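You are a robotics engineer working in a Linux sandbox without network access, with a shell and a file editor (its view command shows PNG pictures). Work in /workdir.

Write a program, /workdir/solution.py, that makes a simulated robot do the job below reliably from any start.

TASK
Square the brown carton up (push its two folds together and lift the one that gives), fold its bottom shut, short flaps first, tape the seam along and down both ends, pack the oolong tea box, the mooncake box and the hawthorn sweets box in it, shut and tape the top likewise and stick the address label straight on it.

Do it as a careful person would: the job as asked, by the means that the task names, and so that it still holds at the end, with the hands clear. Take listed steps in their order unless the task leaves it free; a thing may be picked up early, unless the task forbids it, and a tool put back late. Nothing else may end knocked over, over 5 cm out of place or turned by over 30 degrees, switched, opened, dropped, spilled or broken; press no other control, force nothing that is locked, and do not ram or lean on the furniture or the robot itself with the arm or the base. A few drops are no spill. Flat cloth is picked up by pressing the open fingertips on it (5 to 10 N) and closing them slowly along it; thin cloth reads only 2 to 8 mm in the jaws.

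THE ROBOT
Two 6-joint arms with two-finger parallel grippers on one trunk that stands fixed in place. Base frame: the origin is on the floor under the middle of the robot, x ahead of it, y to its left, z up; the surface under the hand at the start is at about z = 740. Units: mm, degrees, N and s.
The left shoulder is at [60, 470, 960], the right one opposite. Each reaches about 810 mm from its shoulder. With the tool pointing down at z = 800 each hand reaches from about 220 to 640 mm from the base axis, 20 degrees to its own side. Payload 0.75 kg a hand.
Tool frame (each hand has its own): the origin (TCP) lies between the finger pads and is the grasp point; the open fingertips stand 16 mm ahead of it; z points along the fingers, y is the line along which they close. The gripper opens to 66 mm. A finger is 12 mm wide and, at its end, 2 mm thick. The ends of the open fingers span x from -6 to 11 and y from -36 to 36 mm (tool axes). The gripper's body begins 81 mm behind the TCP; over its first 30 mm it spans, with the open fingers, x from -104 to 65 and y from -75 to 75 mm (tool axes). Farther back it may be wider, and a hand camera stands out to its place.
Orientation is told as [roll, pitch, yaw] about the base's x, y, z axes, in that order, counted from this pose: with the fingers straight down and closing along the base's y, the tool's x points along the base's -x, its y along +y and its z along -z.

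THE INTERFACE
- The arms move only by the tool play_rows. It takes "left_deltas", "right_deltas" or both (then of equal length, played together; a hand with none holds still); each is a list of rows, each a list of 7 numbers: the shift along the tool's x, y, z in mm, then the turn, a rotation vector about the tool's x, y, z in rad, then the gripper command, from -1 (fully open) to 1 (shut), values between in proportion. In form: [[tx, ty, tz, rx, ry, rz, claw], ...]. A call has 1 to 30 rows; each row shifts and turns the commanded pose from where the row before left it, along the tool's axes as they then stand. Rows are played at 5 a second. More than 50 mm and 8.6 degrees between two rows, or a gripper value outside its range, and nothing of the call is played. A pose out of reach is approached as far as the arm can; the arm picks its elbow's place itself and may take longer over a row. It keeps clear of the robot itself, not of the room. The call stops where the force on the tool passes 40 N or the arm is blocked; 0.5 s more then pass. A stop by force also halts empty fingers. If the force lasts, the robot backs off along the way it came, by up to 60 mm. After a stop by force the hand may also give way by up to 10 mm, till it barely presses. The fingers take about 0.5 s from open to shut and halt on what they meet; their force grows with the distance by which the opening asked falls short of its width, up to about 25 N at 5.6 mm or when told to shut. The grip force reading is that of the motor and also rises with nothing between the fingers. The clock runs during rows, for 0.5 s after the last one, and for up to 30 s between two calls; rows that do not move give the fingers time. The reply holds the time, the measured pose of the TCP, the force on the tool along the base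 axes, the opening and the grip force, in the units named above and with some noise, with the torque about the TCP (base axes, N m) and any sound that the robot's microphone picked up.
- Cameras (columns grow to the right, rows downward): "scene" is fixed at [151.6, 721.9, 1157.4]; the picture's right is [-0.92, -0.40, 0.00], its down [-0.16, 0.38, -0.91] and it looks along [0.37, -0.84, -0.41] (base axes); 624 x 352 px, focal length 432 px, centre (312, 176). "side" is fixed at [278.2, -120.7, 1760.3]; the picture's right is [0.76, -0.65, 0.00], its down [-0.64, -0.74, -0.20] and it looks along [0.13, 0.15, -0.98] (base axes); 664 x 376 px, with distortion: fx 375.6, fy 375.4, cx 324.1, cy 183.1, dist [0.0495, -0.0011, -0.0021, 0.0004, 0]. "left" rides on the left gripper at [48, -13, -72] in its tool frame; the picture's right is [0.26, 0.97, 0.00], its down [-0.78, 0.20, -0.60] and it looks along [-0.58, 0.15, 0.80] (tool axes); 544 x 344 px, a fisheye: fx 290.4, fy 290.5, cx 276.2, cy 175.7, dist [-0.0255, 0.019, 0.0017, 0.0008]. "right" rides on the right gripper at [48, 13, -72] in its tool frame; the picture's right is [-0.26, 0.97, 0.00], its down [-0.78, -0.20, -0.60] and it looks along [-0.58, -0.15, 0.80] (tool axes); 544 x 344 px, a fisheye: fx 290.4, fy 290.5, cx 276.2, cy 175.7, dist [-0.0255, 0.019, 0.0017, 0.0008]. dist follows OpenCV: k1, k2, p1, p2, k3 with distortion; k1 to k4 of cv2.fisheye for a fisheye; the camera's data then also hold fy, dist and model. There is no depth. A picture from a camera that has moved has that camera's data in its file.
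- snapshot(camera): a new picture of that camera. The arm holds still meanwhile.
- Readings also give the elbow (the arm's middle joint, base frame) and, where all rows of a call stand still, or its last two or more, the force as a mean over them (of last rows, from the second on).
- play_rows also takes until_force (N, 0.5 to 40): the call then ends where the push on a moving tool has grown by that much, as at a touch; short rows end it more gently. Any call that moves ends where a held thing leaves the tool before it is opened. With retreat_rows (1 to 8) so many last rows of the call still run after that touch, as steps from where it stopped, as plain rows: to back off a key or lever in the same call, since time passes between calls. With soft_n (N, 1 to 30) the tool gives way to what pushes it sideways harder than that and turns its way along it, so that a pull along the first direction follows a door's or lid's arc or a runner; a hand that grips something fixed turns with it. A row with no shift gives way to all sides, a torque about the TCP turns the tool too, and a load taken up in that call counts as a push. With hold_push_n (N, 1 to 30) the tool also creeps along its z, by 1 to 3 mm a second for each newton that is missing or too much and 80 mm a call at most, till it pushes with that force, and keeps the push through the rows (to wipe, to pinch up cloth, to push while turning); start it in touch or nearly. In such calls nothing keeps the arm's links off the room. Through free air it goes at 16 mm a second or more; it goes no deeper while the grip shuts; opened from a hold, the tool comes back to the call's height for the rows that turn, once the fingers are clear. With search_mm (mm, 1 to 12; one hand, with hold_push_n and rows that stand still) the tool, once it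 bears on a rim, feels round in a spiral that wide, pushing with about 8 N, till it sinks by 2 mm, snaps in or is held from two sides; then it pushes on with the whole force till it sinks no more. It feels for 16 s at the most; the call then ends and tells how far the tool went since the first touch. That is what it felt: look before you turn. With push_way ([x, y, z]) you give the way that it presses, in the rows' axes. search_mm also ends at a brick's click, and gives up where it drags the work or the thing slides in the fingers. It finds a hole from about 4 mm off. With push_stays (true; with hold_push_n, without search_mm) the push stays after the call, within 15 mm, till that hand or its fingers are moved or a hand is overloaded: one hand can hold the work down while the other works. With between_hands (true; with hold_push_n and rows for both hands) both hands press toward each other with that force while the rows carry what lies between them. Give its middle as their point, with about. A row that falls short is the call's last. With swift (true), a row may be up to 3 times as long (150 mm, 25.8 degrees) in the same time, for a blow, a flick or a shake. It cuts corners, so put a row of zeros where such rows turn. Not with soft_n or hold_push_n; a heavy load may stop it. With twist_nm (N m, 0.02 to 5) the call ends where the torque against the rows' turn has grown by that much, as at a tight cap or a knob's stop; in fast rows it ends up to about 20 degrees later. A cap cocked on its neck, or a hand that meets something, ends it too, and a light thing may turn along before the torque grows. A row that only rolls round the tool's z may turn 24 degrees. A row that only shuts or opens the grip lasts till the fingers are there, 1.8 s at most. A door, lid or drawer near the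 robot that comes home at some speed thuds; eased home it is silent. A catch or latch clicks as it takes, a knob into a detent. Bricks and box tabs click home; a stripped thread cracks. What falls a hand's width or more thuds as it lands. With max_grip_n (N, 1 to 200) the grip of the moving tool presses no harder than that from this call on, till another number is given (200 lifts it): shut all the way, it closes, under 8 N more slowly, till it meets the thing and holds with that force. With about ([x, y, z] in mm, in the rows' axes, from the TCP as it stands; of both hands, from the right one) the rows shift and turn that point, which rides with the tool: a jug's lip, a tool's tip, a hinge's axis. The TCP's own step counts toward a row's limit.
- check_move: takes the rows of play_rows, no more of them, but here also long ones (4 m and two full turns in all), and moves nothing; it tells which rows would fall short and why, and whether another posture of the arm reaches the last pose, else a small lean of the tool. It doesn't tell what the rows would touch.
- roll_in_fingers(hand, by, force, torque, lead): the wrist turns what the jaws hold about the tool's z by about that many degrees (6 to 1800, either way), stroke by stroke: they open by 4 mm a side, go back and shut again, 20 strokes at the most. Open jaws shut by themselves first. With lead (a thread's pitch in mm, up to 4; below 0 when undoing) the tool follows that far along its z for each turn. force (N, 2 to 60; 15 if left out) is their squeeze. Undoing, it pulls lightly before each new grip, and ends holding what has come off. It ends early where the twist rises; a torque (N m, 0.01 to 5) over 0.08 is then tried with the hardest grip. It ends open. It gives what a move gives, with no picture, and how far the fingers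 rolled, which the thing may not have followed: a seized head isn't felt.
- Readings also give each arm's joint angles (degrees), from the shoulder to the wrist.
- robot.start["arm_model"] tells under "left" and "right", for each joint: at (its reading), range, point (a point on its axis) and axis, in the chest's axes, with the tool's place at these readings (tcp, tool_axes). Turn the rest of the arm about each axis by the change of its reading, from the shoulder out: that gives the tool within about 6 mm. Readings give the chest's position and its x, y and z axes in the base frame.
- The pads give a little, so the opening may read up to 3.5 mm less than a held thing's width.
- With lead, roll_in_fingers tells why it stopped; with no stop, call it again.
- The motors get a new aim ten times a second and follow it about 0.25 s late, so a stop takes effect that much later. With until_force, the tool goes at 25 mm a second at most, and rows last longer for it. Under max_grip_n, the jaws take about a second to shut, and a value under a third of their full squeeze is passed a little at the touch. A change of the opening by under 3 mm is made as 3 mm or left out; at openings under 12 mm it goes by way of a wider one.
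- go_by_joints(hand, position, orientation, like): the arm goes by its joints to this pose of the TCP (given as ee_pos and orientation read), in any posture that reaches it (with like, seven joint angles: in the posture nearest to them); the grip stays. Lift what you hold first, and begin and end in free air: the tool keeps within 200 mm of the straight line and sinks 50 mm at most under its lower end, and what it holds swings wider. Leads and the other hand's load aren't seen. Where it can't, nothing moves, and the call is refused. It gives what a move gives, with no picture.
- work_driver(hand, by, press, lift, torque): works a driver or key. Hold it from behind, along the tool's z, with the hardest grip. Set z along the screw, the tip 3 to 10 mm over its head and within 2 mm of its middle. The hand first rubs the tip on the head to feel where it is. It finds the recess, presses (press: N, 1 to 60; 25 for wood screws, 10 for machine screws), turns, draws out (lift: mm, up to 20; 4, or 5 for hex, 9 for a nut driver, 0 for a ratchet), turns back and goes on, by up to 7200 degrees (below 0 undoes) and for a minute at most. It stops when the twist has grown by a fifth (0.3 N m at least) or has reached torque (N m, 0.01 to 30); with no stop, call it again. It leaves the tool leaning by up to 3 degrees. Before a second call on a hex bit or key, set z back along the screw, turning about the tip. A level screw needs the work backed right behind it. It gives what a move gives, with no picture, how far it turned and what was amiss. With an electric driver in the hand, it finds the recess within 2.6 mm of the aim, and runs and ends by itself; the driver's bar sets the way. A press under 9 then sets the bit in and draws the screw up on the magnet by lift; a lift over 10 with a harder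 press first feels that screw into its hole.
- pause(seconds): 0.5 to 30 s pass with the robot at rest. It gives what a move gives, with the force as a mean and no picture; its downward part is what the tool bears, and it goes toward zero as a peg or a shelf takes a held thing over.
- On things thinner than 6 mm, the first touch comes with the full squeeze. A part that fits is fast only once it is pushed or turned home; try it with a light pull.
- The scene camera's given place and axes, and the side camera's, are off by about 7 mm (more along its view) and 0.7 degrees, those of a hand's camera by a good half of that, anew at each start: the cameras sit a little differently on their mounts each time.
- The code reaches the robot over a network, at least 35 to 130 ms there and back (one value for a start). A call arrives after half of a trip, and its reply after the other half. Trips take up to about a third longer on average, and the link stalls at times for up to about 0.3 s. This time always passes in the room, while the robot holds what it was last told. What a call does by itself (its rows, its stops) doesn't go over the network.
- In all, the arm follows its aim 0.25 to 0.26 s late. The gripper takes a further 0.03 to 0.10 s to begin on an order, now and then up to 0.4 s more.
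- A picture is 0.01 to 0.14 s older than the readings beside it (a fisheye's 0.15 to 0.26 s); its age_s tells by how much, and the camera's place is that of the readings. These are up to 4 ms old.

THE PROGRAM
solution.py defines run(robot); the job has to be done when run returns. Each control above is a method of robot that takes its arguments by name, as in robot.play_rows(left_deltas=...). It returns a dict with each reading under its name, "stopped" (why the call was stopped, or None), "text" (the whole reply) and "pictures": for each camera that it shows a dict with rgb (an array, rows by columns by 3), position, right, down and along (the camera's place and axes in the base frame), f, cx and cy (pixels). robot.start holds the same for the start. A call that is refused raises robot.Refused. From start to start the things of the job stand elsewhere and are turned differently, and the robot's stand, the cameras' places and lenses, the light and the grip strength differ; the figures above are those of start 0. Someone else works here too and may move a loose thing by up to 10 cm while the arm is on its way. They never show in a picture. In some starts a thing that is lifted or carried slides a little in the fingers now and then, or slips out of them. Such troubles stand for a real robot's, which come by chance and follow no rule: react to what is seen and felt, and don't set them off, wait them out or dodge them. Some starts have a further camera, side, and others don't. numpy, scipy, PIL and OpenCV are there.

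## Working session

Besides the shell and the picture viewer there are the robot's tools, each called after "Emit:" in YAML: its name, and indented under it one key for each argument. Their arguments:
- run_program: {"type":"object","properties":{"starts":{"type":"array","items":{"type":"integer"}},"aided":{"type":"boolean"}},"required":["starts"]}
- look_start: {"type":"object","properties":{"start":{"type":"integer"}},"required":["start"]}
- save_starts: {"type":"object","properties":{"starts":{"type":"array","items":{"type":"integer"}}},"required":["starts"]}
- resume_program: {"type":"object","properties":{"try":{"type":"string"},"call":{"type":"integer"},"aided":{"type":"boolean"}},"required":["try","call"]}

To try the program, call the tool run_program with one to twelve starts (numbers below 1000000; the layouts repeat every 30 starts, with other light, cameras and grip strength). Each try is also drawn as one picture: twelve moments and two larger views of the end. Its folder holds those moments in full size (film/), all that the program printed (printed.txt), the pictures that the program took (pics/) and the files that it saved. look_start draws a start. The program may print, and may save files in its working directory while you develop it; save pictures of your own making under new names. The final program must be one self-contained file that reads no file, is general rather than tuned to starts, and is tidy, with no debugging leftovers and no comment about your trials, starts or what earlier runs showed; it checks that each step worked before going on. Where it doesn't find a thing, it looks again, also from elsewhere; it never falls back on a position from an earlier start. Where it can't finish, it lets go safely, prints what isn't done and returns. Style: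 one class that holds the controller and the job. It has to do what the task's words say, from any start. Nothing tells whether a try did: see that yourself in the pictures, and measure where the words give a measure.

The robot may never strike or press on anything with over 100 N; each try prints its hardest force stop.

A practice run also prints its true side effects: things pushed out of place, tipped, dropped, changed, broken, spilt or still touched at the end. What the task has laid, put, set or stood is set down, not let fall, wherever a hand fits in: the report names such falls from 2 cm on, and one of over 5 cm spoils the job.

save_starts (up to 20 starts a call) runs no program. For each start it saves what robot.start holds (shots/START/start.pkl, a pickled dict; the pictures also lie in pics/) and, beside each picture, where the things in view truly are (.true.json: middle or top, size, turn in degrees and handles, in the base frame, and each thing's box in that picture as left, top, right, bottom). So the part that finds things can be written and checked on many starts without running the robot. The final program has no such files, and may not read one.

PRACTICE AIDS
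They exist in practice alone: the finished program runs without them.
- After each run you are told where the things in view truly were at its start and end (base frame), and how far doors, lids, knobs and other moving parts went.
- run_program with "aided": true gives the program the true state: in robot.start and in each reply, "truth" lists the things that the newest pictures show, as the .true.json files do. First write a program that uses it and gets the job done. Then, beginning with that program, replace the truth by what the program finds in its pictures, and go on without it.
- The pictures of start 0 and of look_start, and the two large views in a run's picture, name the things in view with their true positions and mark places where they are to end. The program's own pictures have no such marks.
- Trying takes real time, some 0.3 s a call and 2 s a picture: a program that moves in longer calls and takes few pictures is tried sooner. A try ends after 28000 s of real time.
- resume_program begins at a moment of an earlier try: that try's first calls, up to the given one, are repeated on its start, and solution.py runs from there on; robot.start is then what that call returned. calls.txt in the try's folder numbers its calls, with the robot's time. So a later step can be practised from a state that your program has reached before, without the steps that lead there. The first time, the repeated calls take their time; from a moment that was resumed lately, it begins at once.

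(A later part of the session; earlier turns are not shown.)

View /workdir/v/s0_scene.png

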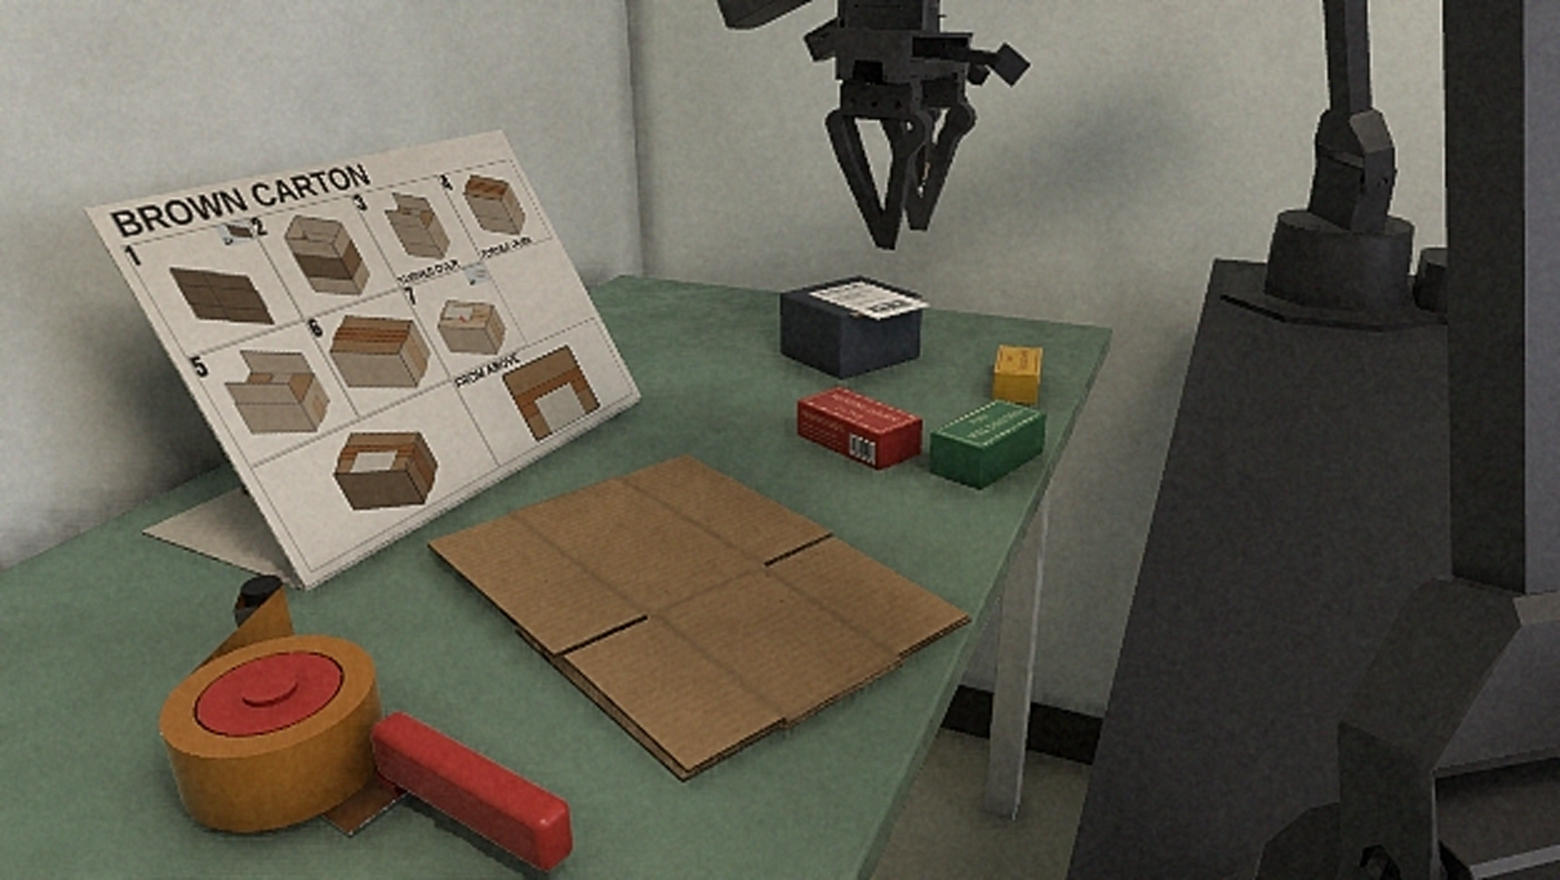

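View /workdir/v/s0_side.png

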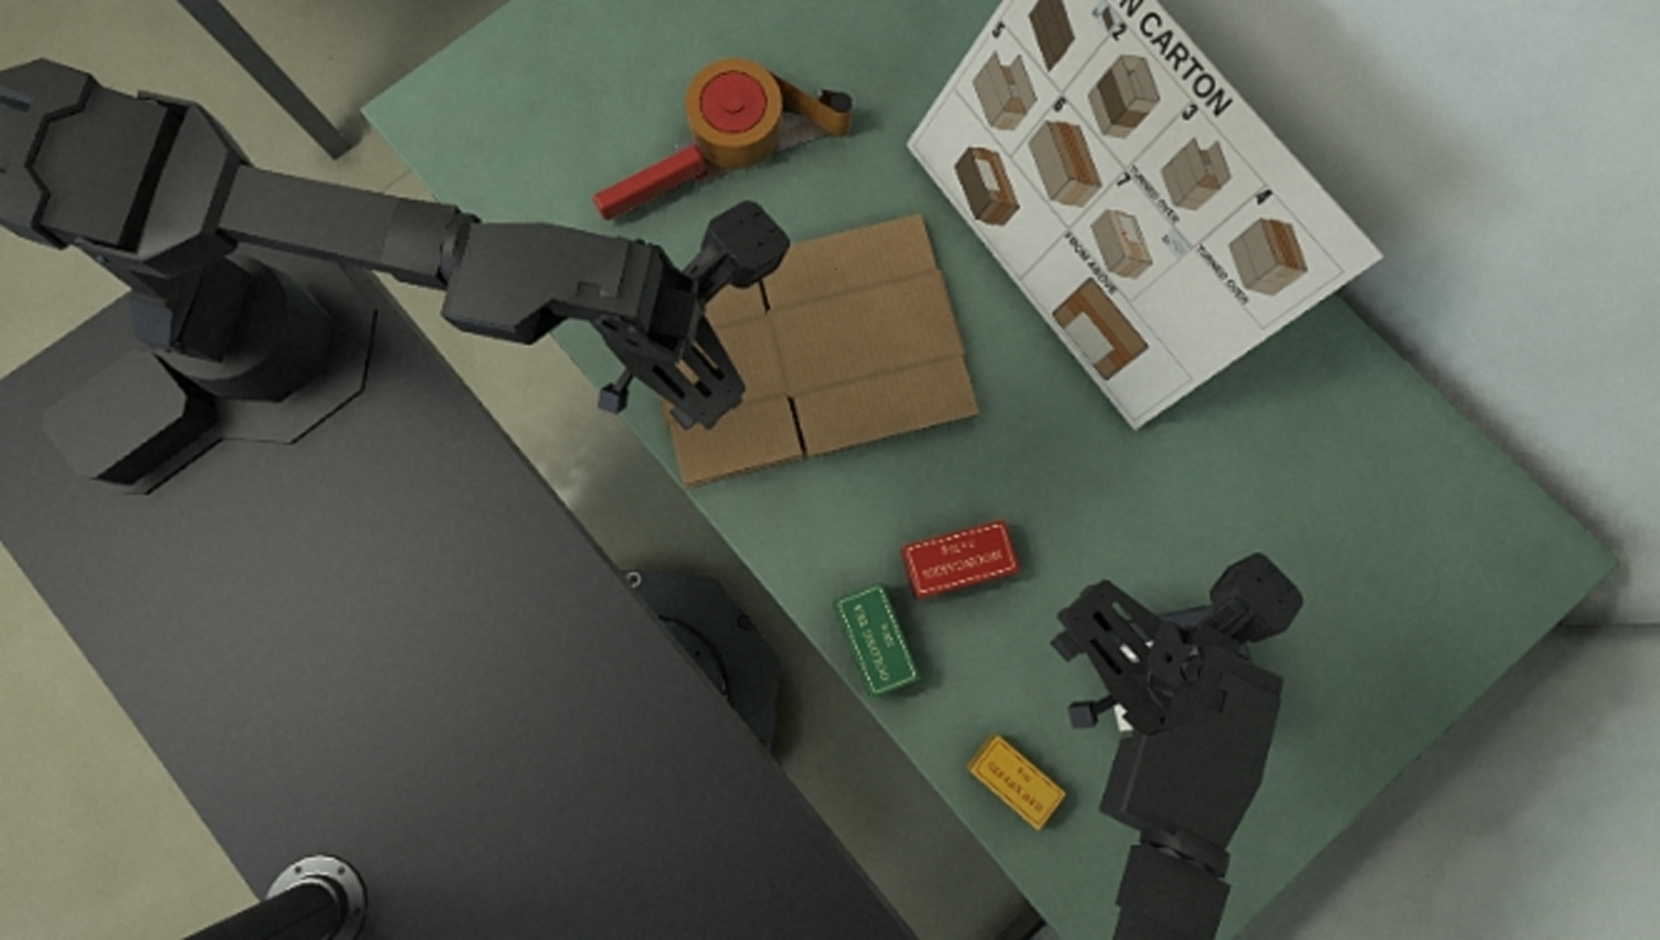

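```bash
cd /workdir; python3 - <<'E'
import pickle, cv2, numpy as np
for cam in ['scene','side']:
  for part in range(2):
    ims=[]
    for s in range(part*15,part*15+15):
        d=pickle.load(open(f'shots/{s}/start.pkl','rb'))
        im=d['pictures'][cam]['rgb'][...,::-1].copy()
        print(s,cam,im.shape, d['pictures'][cam]['position'], d['pictures'][cam]['f'])
        im=cv2.resize(im,(624,352))
        cv2.putText(im,str(s),(5,25),0,0.9,(0,255,255),2)
        ims.append(im)
    cv2.imwrite(f'v/all_{cam}{part}.png',np.vstack([np.hstack(ims[i*3:i*3+3]) for i in range(5)]))
E
```

```text
0 scene (352, 624, 3) [ 151.6  721.9 1157.4] 432.3
1 scene (352, 624, 3) [ 184.   746.5 1252.2] 460.4
2 scene (352, 624, 3) [ 121.4  716.1 1276.1] 483.6
3 scene (352, 624, 3) [ 438.8  772.6 1246.5] 468.9
4 scene (352, 624, 3) [ 269.6  714.6 1236. ] 459.8
5 scene (352, 624, 3) [ 202.6  760.3 1264. ] 483.6
6 scene (352, 624, 3) [ 156.8  722.  1220.9] 438.8
7 scene (352, 624, 3) [ 243.5  741.4 1259.7] 483.6
8 scene (352, 624, 3) [-304.8  322.6 1223.6] 483.6
9 scene (352, 624, 3) [ 259.4  803.5 1147.9] 462.4
10 scene (352, 624, 3) [ 294.2  763.2 1263.5] 457.0
11 scene (352, 624, 3) [ 160.8 1146.2 1139.6] 483.6
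12 scene (352, 624, 3) [ 330.   744.9 1152. ] 460.1
13 scene (352, 624, 3) [ 206.   797.5 1163.5] 483.6
14 scene (352, 624, 3) [ 219.4  702.2 1048.8] 429.1
15 scene (352, 624, 3) [ 236.  1091.9 1097.3] 483.6
16 scene (352, 624, 3) [ 176.1  739.3 1181.4] 483.6
17 scene (352, 624, 3) [ 115.2  724.5 1231.8] 455.2
18 scene (352, 624, 3) [ 227.2  717.  1127.9] 435.4
19 scene (352, 624, 3) [  59.6  829.2 1121.8] 483.6
20 scene (352, 624, 3) [ 110.   737.3 1250.4] 483.6
21 scene (352, 624, 3) [ 154.4  730.3 1179. ] 483.6
22 scene (352, 624, 3) [ 234.6  744.2 1246.1] 483.6
23 scene (352, 624, 3) [ 220.6  725.8 1234. ] 476.8
24 scene (352, 624, 3) [ 149.7  709.7 1218.7] 458.6
25 scene (352, 624, 3) [-219.9  379.6 1184.4] 480.4
26 scene (352, 624, 3) [ 502.2   41.6 2184. ] 427.7
27 scene (352, 624, 3) [ 282.4  806.2 1109. ] 483.6
28 scene (352, 624, 3) [ 202.6 1151.5 1223.8] 483.6
29 scene (352, 624, 3) [ 431.5  780.9 1152.1] 438.4
0 side (376, 664, 3) [ 278.2 -120.7 1760.3] 375.6
1 side (376, 664, 3) [ 281.4  -57.  1789.1] 500.8
2 side (376, 664, 3) [ 254.9 -215.1 1798.1] 410.7
3 side (376, 664, 3) [ 535.6 -102.3 1793.5] 315.7
4 side (376, 664, 3) [  63.4 -104.3 1739.7] 513.5
5 side (376, 664, 3) [ 197.7 -195.5 1795. ] 397.5
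6 side (376, 664, 3) [ 502.8  111.4 2139.1] 512.4
7 side (376, 664, 3) [ 102.1  -36.2 1782.5] 481.3
8 side (376, 664, 3) [  51.3 -362.4 2067. ] 513.5
9 side (376, 664, 3) [ 168.  -282.9 1732.2] 380.2
10 side (376, 664, 3) [ -31.4  -18.4 2057.5] 513.5
11 side (376, 664, 3) [ 384.7  -71.3 1780.9] 352.3
12 side (376, 664, 3) [  57.6 -183.  1759.8] 513.5
13 side (376, 664, 3) [ 192.5 -252.1 1748.8] 384.9
14 side (376, 664, 3) [  92.7 -492.9 2048.2] 513.5
15 side (376, 664, 3) [ 309.2 -313.6 1737.8] 370.8
16 side (376, 664, 3) [  82.5 -361.7 2040. ] 513.5
17 side (376, 664, 3) [ 547.3 -124.  1792.6] 281.5
18 side (376, 664, 3) [ 113.1 -269.6 2071.9] 513.5
19 side (376, 664, 3) [  66.2 -345.2 2057.1] 513.5
20 side (376, 664, 3) [  58.  -220.1 1791. ] 429.0
21 side (376, 664, 3) [ 171.7 -272.5 1739.8] 432.1
22 side (376, 664, 3) [ 610.7  -98.1 2169.7] 513.5
23 side (376, 664, 3) [ 218.8  230.2 1707.4] 416.7
24 side (376, 664, 3) [ 266.2  190.2 1720.4] 369.1
25 side (376, 664, 3) [ 297.3 -196.4 1725.9] 398.3
26 side (376, 664, 3) [ 242.2  732.8 1444.9] 513.5
27 side (376, 664, 3) [ 298.7 -216.5 1812.8] 382.6
28 side (376, 664, 3) [ 233.8   48.5 1804.5] 459.5
29 side (376, 664, 3) [ 547.5   17.7 1760. ] 405.4
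```

View /workdir/v/all_scene0.png

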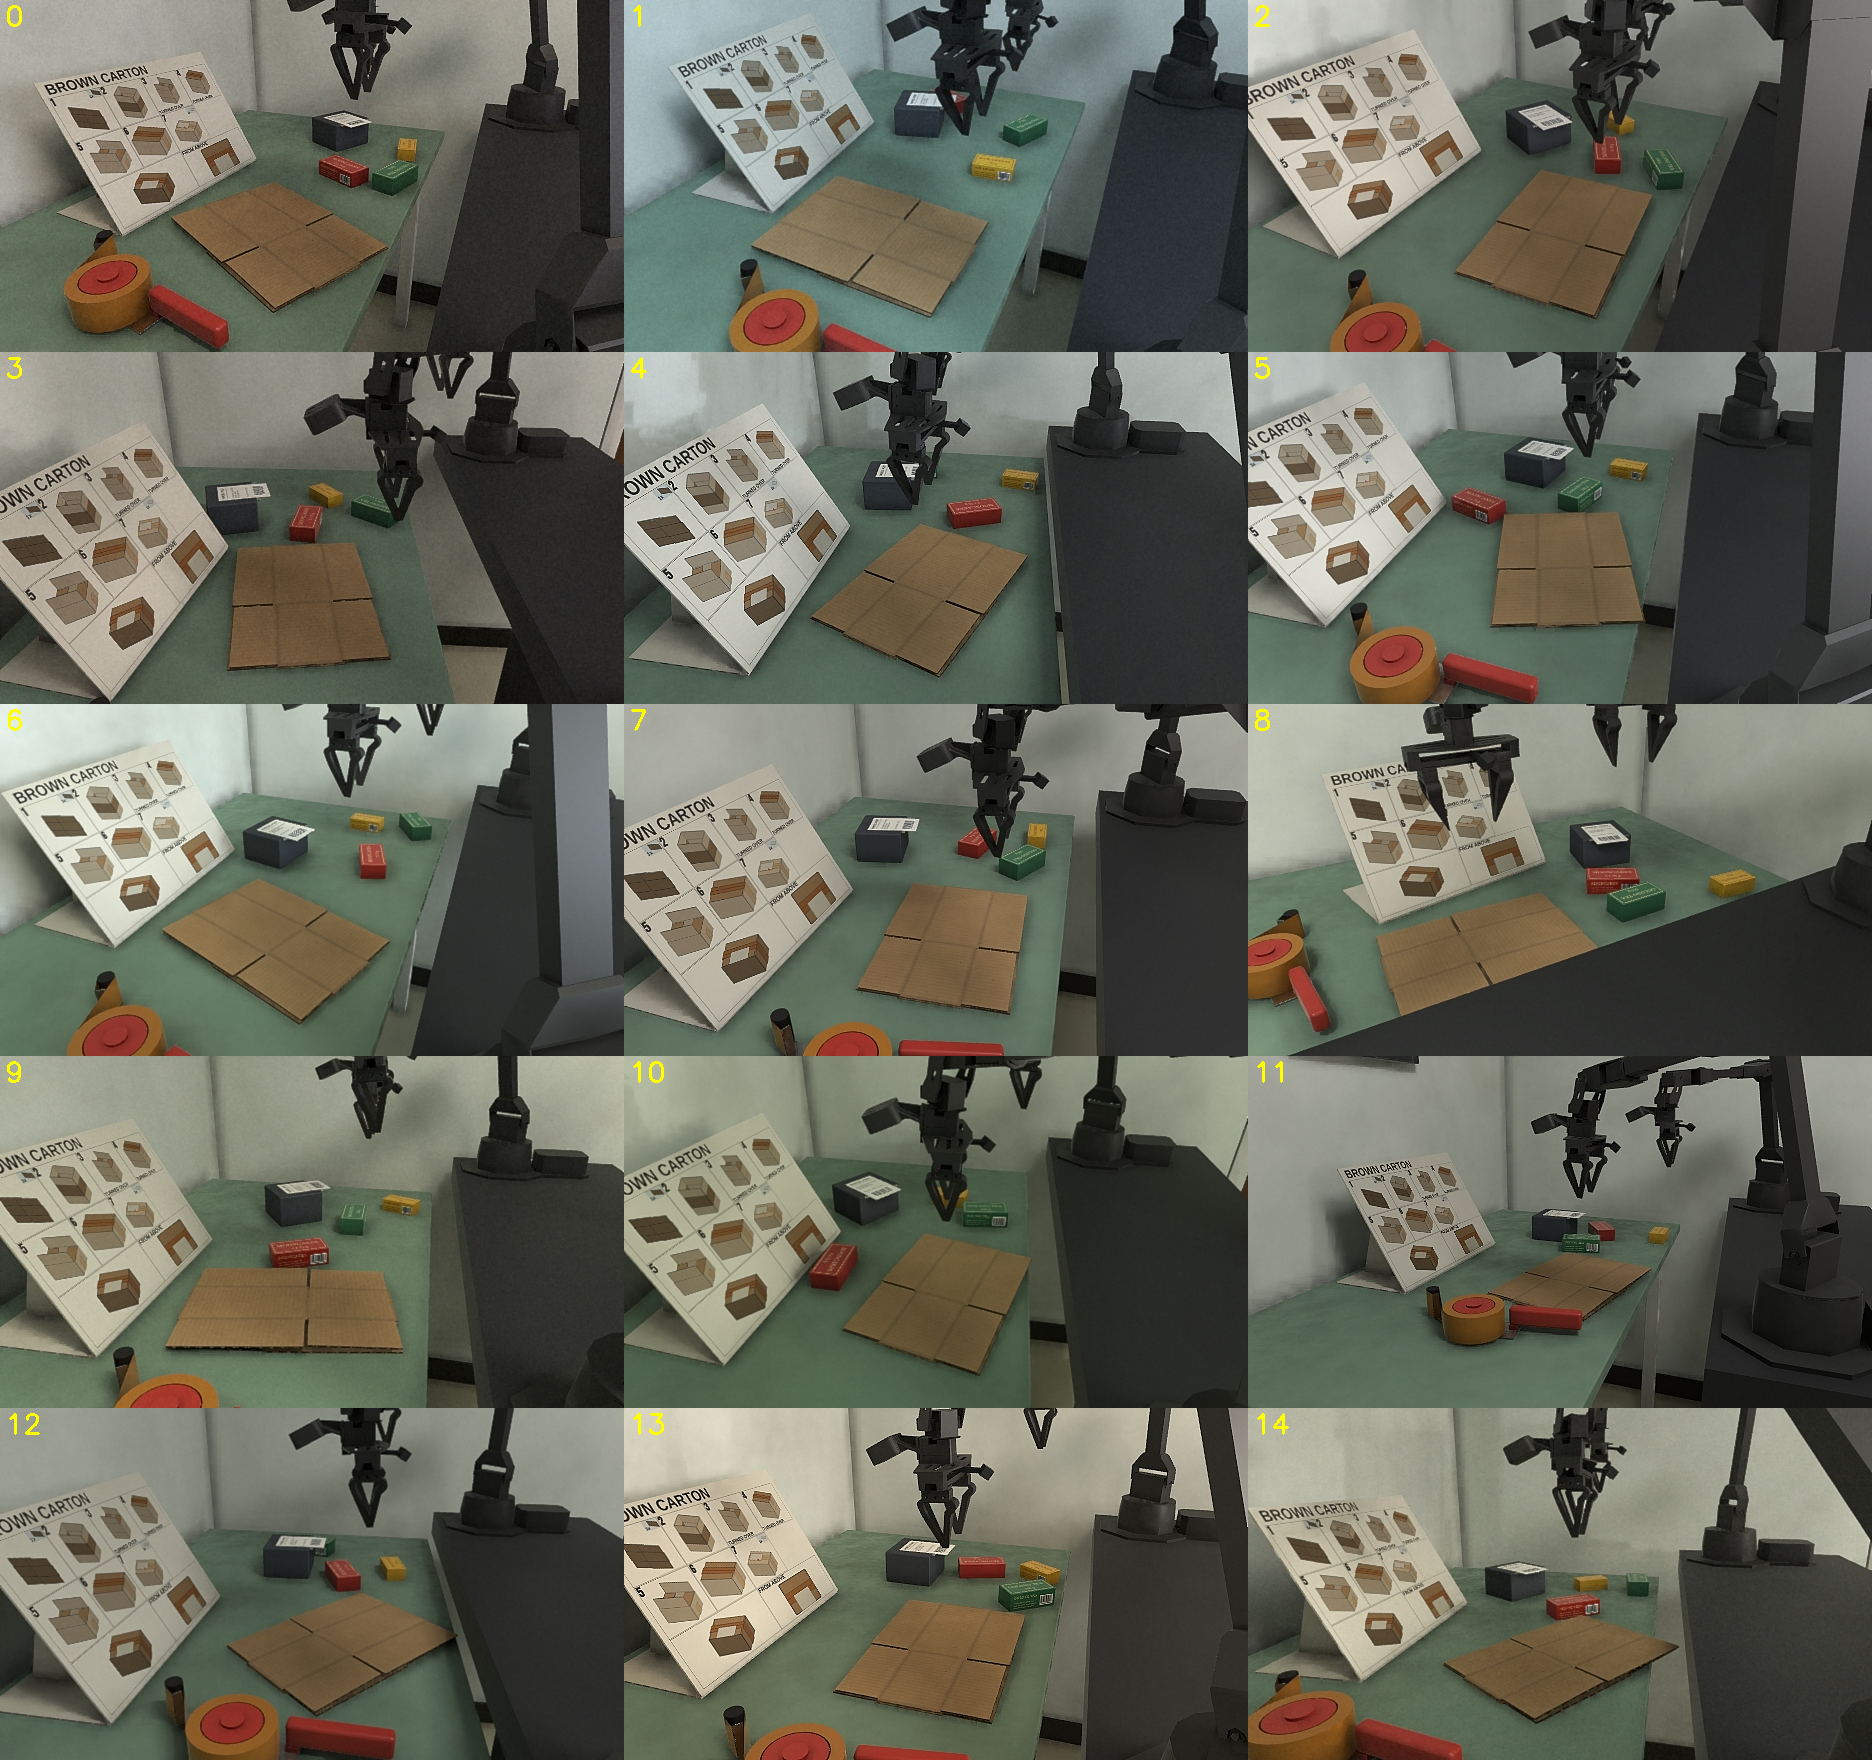

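View /workdir/v/all_side0.png

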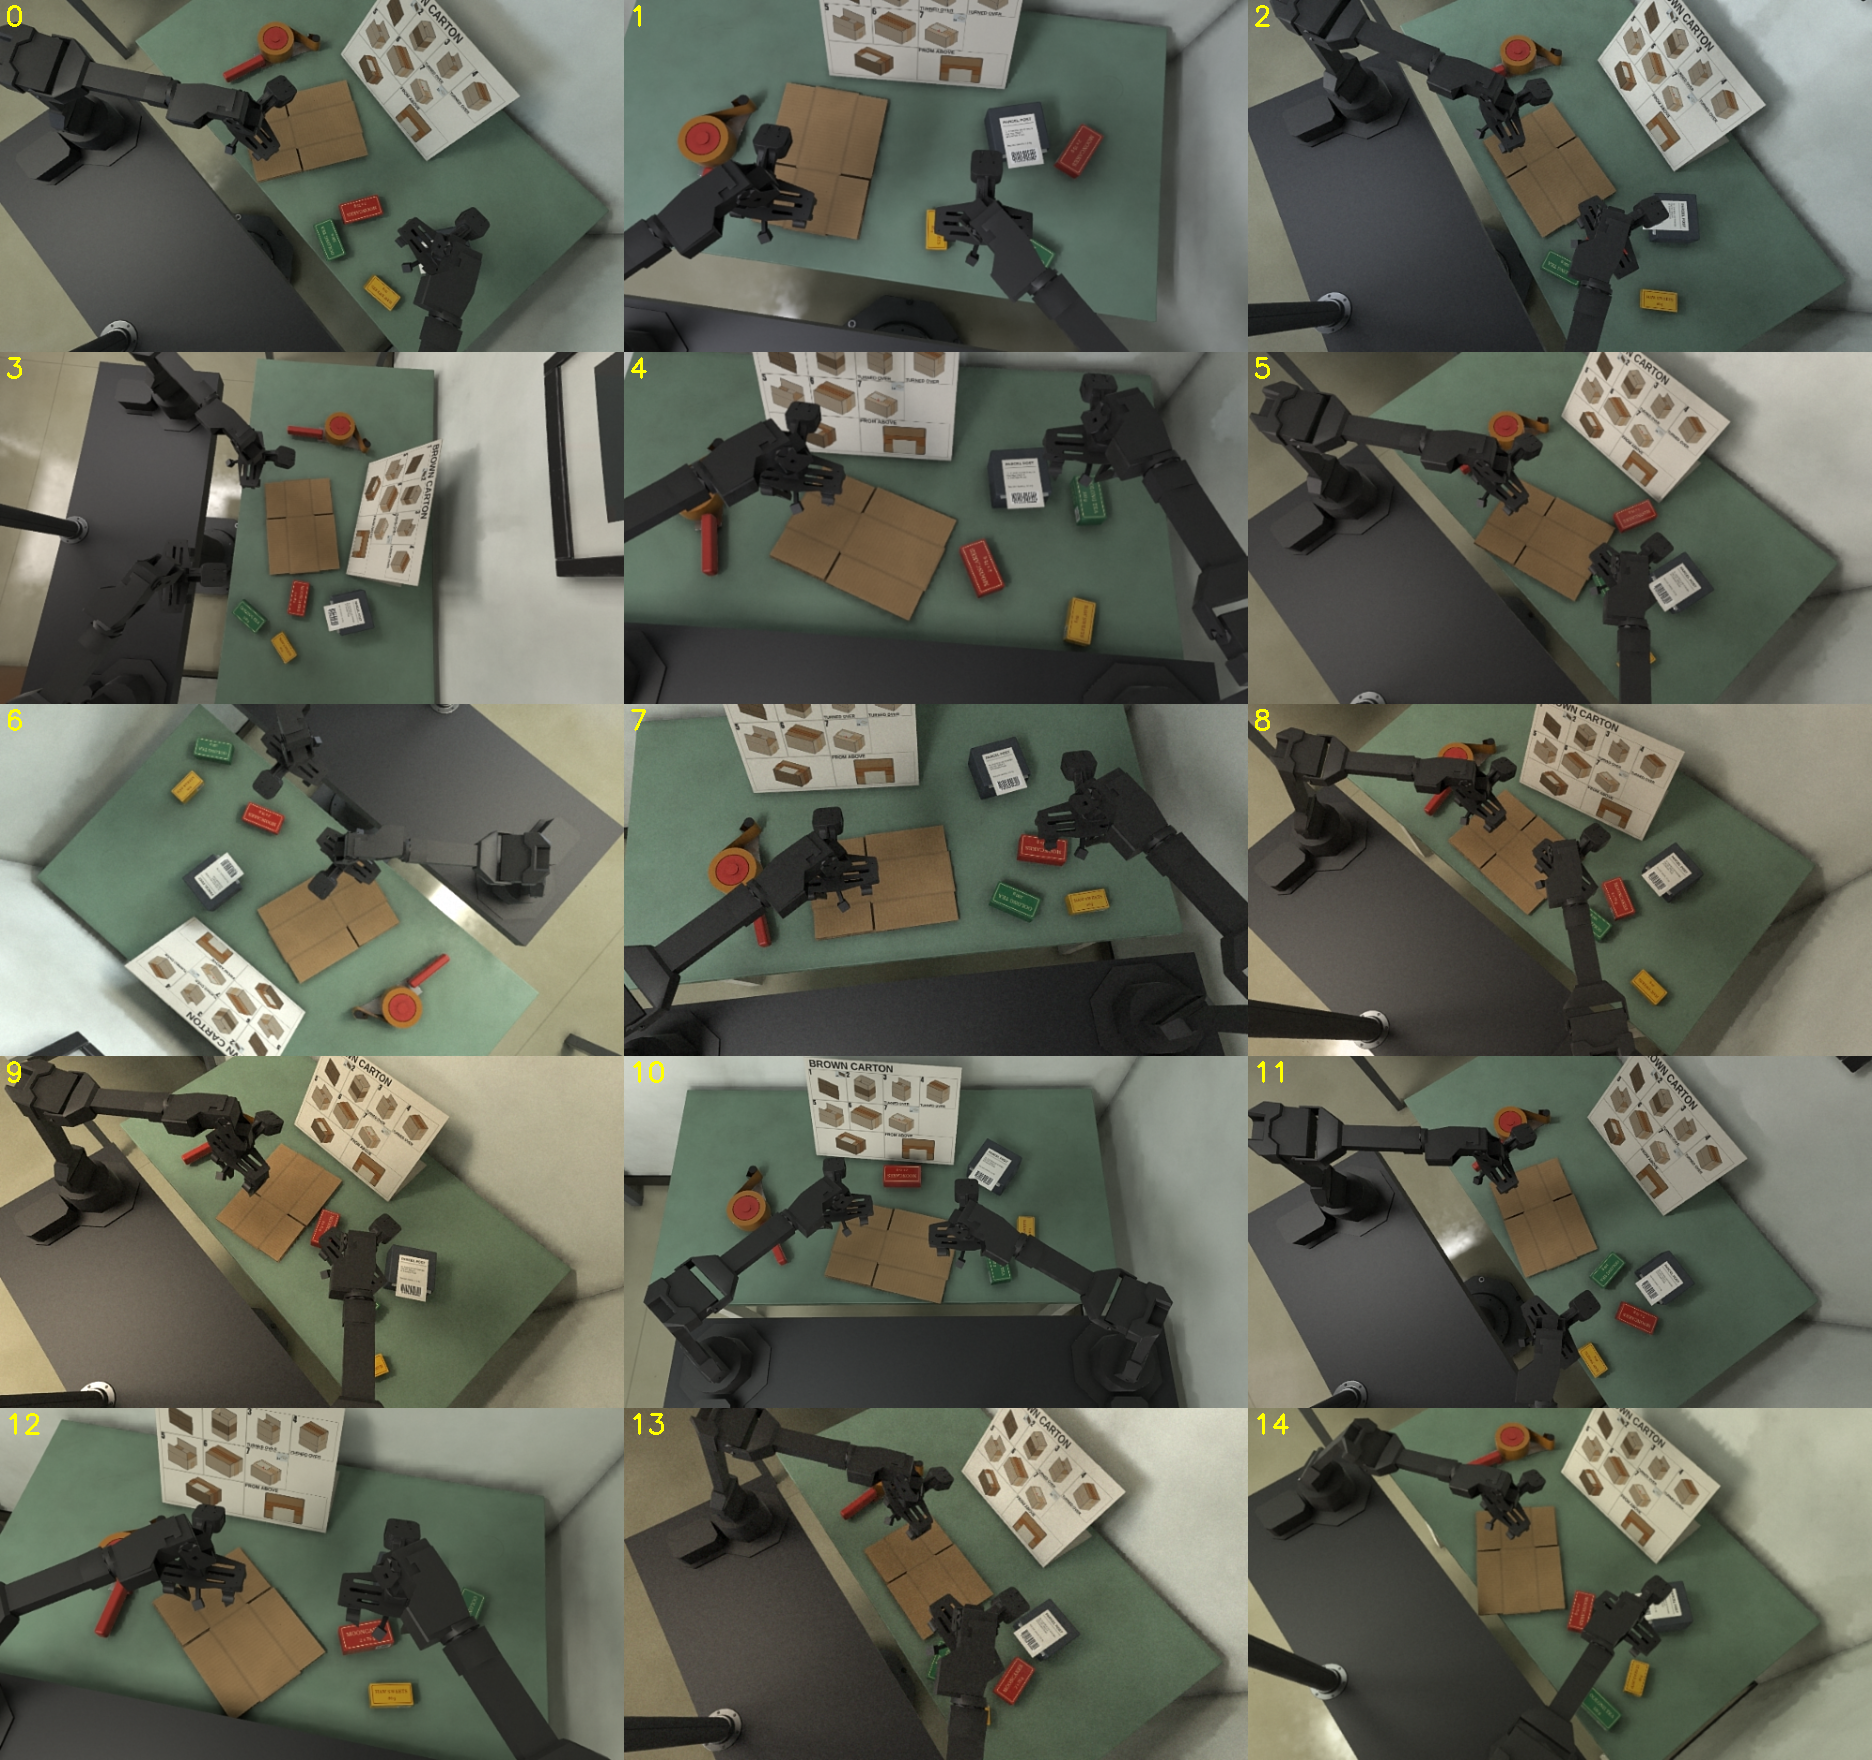

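```bash
cd /workdir; cat > solution.py <<'E'
import os, sys, time, json
import numpy as np
from scipy.spatial.transform import Rotation as Rot
R0=np.diag([-1.,1,-1])
def pose(r,h):
    return np.array(r[h+'_ee_pos']), Rot.from_euler('xyz',r[h+'_orientation'],degrees=True).as_matrix()@R0
def run(robot):
    print(os.getcwd(), sys.path, os.listdir('.'))
    print([a for a in dir(robot) if not a.startswith('_')])
    r=robot.start
    print(json.dumps(r.get('truth')))
    t=time.time()
    for i in range(3):
        r=robot.play_rows(left_deltas=[[0,0,0,0,0,0,-1]])
        print(time.time()-t, list(r.keys()), list(r['pictures'].keys())); print(r['text'][:200])
    r=robot.play_rows(left_deltas=[[-10,25,0,0,0,0,-1]]*8)
    print(time.time()-t); print(r['text'])
    for i in range(3):
        r=robot.play_rows(left_deltas=[[0,0,0,0,0,0,-1]])
        print(time.time()-t,r['left_ee_pos'],r['left_orientation'],r['clock'])
    r=robot.snapshot(camera='left')
    print(time.time()-t,list(r.keys())); print(r['text']); print(json.dumps(r.get('truth')))
    r=robot.check_move(left_deltas=[[-400,0,0,0,0,0,-1]])
    print(time.time()-t,r)
    r=robot.pause(seconds=1)
    print(time.time()-t,r['text'])
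E
```

```text
(no output)
```

Emit:
run_program:
  starts: [0]
  aided: true

```text
start 0: the program ran to its end; ended at 9 s after 10 calls; force stops 0; side effects: none; picture: runs/003_start0/film.png
truly, at the start (base frame, mm): brown carton middle [423.0, 168.0, 742.0], turned -26.0 degrees; oolong tea box middle [332.0, -155.0, 760.0], turned 71.0 degrees; brown carton inside top [404.0, 128.0, 813.0], turned -26.0 degrees; mooncake box middle [454.0, -150.0, 758.0], turned 154.0 degrees; hawthorn sweets box middle [347.0, -350.0, 756.0], turned 99.0 degrees; address label middle [519.0, -364.0, 815.0], turned -120.0 degrees; label feeder middle [541.0, -377.0, 777.0], turned -120.0 degrees; brown carton left bottom flap middle [360.0, 108.0, 748.0], turned to 0.0 degrees (shut 90.0, open 0.0); brown carton left wall middle [396.0, 181.0, 748.0], turned to 2.0 degrees (shut 90.0, open 0.0); brown carton front bottom flap middle [385.0, 91.0, 742.0], turned to 0.0 degrees (shut 90.0, open 0.0); brown carton left top flap middle [433.0, 255.0, 748.0], turned to 0.0 degrees (shut 90.0, open 0.0); brown carton front top flap middle [462.0, 245.0, 742.0], turned to 0.0 degrees (shut 90.0, open 0.0); brown carton back bottom flap middle [510.0, 28.0, 751.0], turned to 0.0 degrees (shut 90.0, open 0.0); brown carton back wall middle [549.0, 106.0, 751.0], turned to 178.0 degrees (shut 90.0, open 0.0); brown carton right bottom flap middle [539.0, 18.0, 744.0], turned to -0.0 degrees (shut 90.0, open 0.0); brown carton back top flap middle [587.0, 183.0, 751.0], turned to 0.0 degrees (shut 90.0, open 0.0)
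truly, at the end (base frame, mm): brown carton middle [423.0, 168.0, 742.0], turned -26.0 degrees; oolong tea box middle [332.0, -155.0, 760.0], turned 71.0 degrees; brown carton inside top [404.0, 128.0, 813.0], turned -26.0 degrees; mooncake box middle [454.0, -150.0, 758.0], turned 154.0 degrees; hawthorn sweets box middle [347.0, -350.0, 756.0], turned 99.0 degrees; address label middle [519.0, -364.0, 815.0], turned -120.0 degrees; label feeder middle [541.0, -377.0, 777.0], turned -120.0 degrees; brown carton left top flap middle [433.0, 255.0, 748.0], turned to 0.0 degrees (shut 90.0, open 0.0); brown carton front top flap middle [462.0, 245.0, 742.0], turned to 0.0 degrees (shut 90.0, open 0.0); brown carton left wall middle [396.0, 181.0, 748.0], turned to 2.0 degrees (shut 90.0, open 0.0); red tape gun middle [564.0, 393.0, 769.0], turned -11.0 degrees; brown carton back top flap middle [587.0, 183.0, 751.0], turned to 0.0 degrees (shut 90.0, open 0.0); brown carton left bottom flap middle [360.0, 108.0, 748.0], turned to 0.0 degrees (shut 90.0, open 0.0); brown carton front bottom flap middle [385.0, 91.0, 742.0], turned to 0.0 degrees (shut 90.0, open 0.0); brown carton back wall middle [549.0, 106.0, 751.0], turned to 178.0 degrees (shut 90.0, open 0.0); brown carton back bottom flap middle [510.0, 28.0, 751.0], turned to 0.0 degrees (shut 90.0, open 0.0)
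truly, parts that move: brown carton left bottom flap turns from 90 (shut) to 0 (open) degrees: 0 at the start, 0 to 0 on the way, 0 at the end; brown carton left wall turns from 90 (shut) to 0 (open) degrees: 2 at the start, 2 to 2 on the way, 2 at the end; brown carton front bottom flap turns from 90 (shut) to 0 (open) degrees: 0 at the start, 0 to 0 on the way, 0 at the end; brown carton left top flap turns from 90 (shut) to 0 (open) degrees: 0 at the start, 0 to 0 on the way, 0 at the end; brown carton front top flap turns from 90 (shut) to 0 (open) degrees: 0 at the start, 0 to 0 on the way, 0 at the end; brown carton back bottom flap turns from 90 (shut) to 0 (open) degrees: 0 at the start, 0 to 0 on the way, 0 at the end; brown carton back wall turns from 90 (shut) to 0 (open) degrees: 178 at the start, 178 to 178 on the way, 178 at the end; brown carton right bottom flap turns from 90 (shut) to 0 (open) degrees: -0 at the start, -0 to -0 on the way, -0 at the end
hut_open': [90.0, 0.0]}, {'name': 'brown carton front top flap', 'centre': [462.0, 245.0, 742.0], 'handles': [[474.0, 270.0, 742.0]], 'moves': 'turns', 'axis': [0.89, -0.45, 0.0], 'pivot': [446.0, 213.0, 742.0], 'now': 0.0, 'shut_open': [90.0, 0.0]}, {'name': 'brown carton left wall', 'centre': [396.0, 181.0, 748.0], 'moves': 'turns', 'axis': [-0.45, -0.89, 0.0], 'pivot': [459.0, 150.0, 749.0], 'now': 2.0, 'shut_open': [90.0, 0.0]}, {'name': 'red tape gun', 'centre': [564.0, 393.0, 769.0], 'size': [307.0, 125.0, 58.0], 'yaw': -11.0, 'tilt': 0, 'foot_top_z': [740.0, 798.0], 'handles': [[469.0, 394.0, 769.0]]}, {'name': 'brown carton back top flap', 'centre': [587.0, 183.0, 751.0], 'handles': [[599.0, 207.0, 751.0]], 'moves': 'turns', 'axis': [-0.89, 0.45, 0.0], 'pivot': [571.0, 151.0, 751.0], 'now': 0.0,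 'shut_open': [90.0, 0.0]}, {'name': 'brown carton left bottom flap', 'centre': [360.0, 108.0, 748.0], 'handles': [[368.0, 73.0, 749.0]], 'moves': 'turns', 'axis': [0.89, -0.45, 0.03], 'pivot': [376.0, 140.0, 748.0], 'now': 0.0, 'shut_open': [90.0, 0.0]}, {'name': 'brown carton front bottom flap', 'centre': [385.0, 91.0, 742.0], 'handles': [[344.0, 81.0, 742.0]], 'moves': 'turns', 'axis': [-0.89, 0.45, 0.0], 'pivot': [401.0, 123.0, 742.0], 'now': 0.0, 'shut_open': [90.0, 0.0]}, {'name': 'brown carton back wall', 'centre': [549.0, 106.0, 751.0], 'moves': 'turns', 'axis': [-0.45, -0.89, 0.0], 'pivot': [638.0, 61.0, 749.0], 'now': 178.0, 'shut_open': [90.0, 0.0]}, {'name': 'brown carton back bottom flap', 'centre': [510.0, 28.0, 751.0], 'handles': [[527.0, -11.0, 751.0]], 'moves': 'turns', 'axis': [0.89, -0.45, 0.0], 'pivot': [526.0, 60.0, 751.0], 'now': 0.0, 'shut_open': [90.0, 0.0]}], 'pictures': {}}
5.8575263023376465 clock: 9.2
left_ee_pos: [412.5, 324.3, 1017.2]
left_orientation: [0.4, 1.6, -0.1]
left_wrist_force: [3.7, -2.2, 1.3]
left_mean force: [4.33, -2.13, 0.73]
left_wrist_torque: [0.04, 0.11, 0.0]
left_width: 66.1
left_gripper_force: 0.1
left_joint angles: [22.3, 5.7, 0.0, 91.1, 0.3, 84.9, 22.1]
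left_elbow: [142.8, 435.9, 1253.1]
right_ee_pos: [441.3, -288.0, 977.4]
right_orientation: [-0.4, 0.4, 0.0]
right_wrist_force: [-1.0, 0.2, 0.0]
right_mean force: [-0.7, -0.24, -0.49]
right_wrist_torque: [0.02, -0.06, 0.0]
right_width: 66.1
right_gripper_force: 0.0
right_joint angles: [25.7, 14.0, 0.0, 87.4, -0.2, 79.2, 25.7]
right_elbow: [178.1, -413.7, 1237.1]
chest position: [0.1, -0.0, 960.1]
chest axes: [[1.0, 0.0, 0.0], [0.0, 1.0, 0.0], [0.0, 0.0, 1.0]]
```

```bash
cd /workdir; ls -R runs/003_start0 | head -40; cut -c1-260 runs/003_start0/printed.txt | grep -v "^right_\|^chest" | head -70; cat runs/003_start0/calls.txt | cut -c1-200
```

```text
runs/003_start0:
calls.txt
film
film.png
pics
printed.txt
solution.py

runs/003_start0/film:
00_0s.png
01_0s.png
02_0s.png
03_6s.png
04_6s.png
05_6s.png
06_6s.png
07_6s.png
08_6s.png
09_9s.png
10_9s.png
11_9s.png

runs/003_start0/pics:
000_left.json
000_left.png
000_right.json
000_right.png
000_scene.json
000_scene.png
000_side.json
000_side.png
009_left.json
009_left.png
['Refused', 'start']
[{"name": "brown carton", "centre": [423.0, 168.0, 742.0], "size": [200.0, 101.0, 4.0], "yaw": -26.0, "tilt": 0, "foot_top_z": [740.0, 743.0]}, {"name": "oolong tea box", "centre": [332.0, -155.0, 760.0], "size": [105.0, 54.0, 40.0], "yaw": 71.0, "tilt": 0, "f
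0.4744744300842285 ['stopped', 'text', 'clock', 'left_ee_pos', 'left_orientation', 'left_wrist_force', 'left_mean force', 'left_wrist_torque', 'left_width', 'left_gripper_force', 'left_joint angles', 'left_elbow', 'right_ee_pos', 'right_orientation', 'right_wr
clock: 0.8
left_ee_pos: [331.6, 125.3, 1023.9]
left_orientation: [0.6, 0.4, -0.2]
left_wrist_force: [-0.3, 1.0, -1.1]
left_mean force: [-0.67, 0.63, -0.49]
left_wrist_torque: [-0.11, -0.01, 0.0]
left_
0.927966833114624 ['stopped', 'text', 'clock', 'left_ee_pos', 'left_orientation', 'left_wrist_force', 'left_mean force', 'left_wrist_torque', 'left_width', 'left_gripper_force', 'left_joint angles', 'left_elbow', 'right_ee_pos', 'right_orientation', 'right_wri
clock: 1.6
left_ee_pos: [331.6, 125.3, 1023.9]
left_orientation: [0.6, 0.4, -0.2]
left_wrist_force: [-0.8, 0.0, -0.9]
left_mean force: [-0.69, 0.77, -1.05]
left_wrist_torque: [-0.08, -0.04, 0.0]
left_
1.3770098686218262 ['stopped', 'text', 'clock', 'left_ee_pos', 'left_orientation', 'left_wrist_force', 'left_mean force', 'left_wrist_torque', 'left_width', 'left_gripper_force', 'left_joint angles', 'left_elbow', 'right_ee_pos', 'right_orientation', 'right_wr
clock: 2.4
left_ee_pos: [331.5, 125.3, 1023.9]
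left_orientation: [0.6, 0.4, -0.2]
left_wrist_force: [-0.3, 1.8, -0.7]
left_mean force: [-0.66, 0.82, -0.66]
left_wrist_torque: [-0.07, -0.05, -0.03]
lef
2.6776974201202393
clock: 4.8
left_ee_pos: [412.9, 323.3, 1017.2]
left_orientation: [0.6, 1.7, -0.2]
left_wrist_force: [5.5, -2.2, 0.9]
left_wrist_torque: [0.05, 0.11, 0.01]
left_width: 66.1
left_gripper_force: 0.0
left_joint angles: [22.5, 5.9, 0.0, 90.8, 0.1, 85.0, 22.3]
left_elbow: [143.0, 435.1, 1252.1]
left joints allow a turn about the tool's z of: [190.0, -150.0]
3.1181652545928955 [413.1, 323.8, 1017.2] [0.4, 1.6, -0.1] 5.7
3.7149899005889893 [412.7, 324.0, 1017.1] [0.4, 1.6, -0.1] 6.5
4.196364641189575 [412.6, 324.1, 1017.1] [0.4, 1.6, -0.1] 7.3
4.935217618942261 ['stopped', 'text', 'taken', 'truth', 'pictures']
taken
[{"name": "brown carton", "centre": [423.0, 168.0, 742.0], "size": [200.0, 101.0, 4.0], "yaw": -26.0, "tilt": 0, "foot_top_z": [740.0, 743.0]}, {"name": "oolong tea box", "centre": [332.0, -155.0, 760.0], "size": [105.0, 54.0, 40.0], "yaw": 71.0, "tilt": 0, "f
5.069449424743652 {'stopped': None, 'text': 'left hand would fall short: row 1 (row 1: the arm is stretched; short by 229.0 mm and 0.0 degrees; no clear posture reaches the last pose from here)', 'left hand would fall short': 'row 1 (row 1: the arm is stretche
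5.8575263023376465 clock: 9.2
left_ee_pos: [412.5, 324.3, 1017.2]
left_orientation: [0.4, 1.6, -0.1]
left_wrist_force: [3.7, -2.2, 1.3]
left_mean force: [4.33, -2.13, 0.73]
left_wrist_torque: [0.04, 0.11, 0.0]
left_width: 66.1
left_gripper_force: 0.1
left_joint angles: [22.3, 5.7, 0.0, 91.1, 0.3, 84.9, 22.1]
left_elbow: [142.8, 435.9, 1253.1]
1 0.8 s play_rows
2 1.6 s play_rows
3 2.4 s play_rows
4 4.8 s play_rows
5 5.7 s play_rows
6 6.5 s play_rows
7 7.3 s play_rows
8 7.5 s snapshot
9 7.6 s check_move
10 9.2 s pause
```

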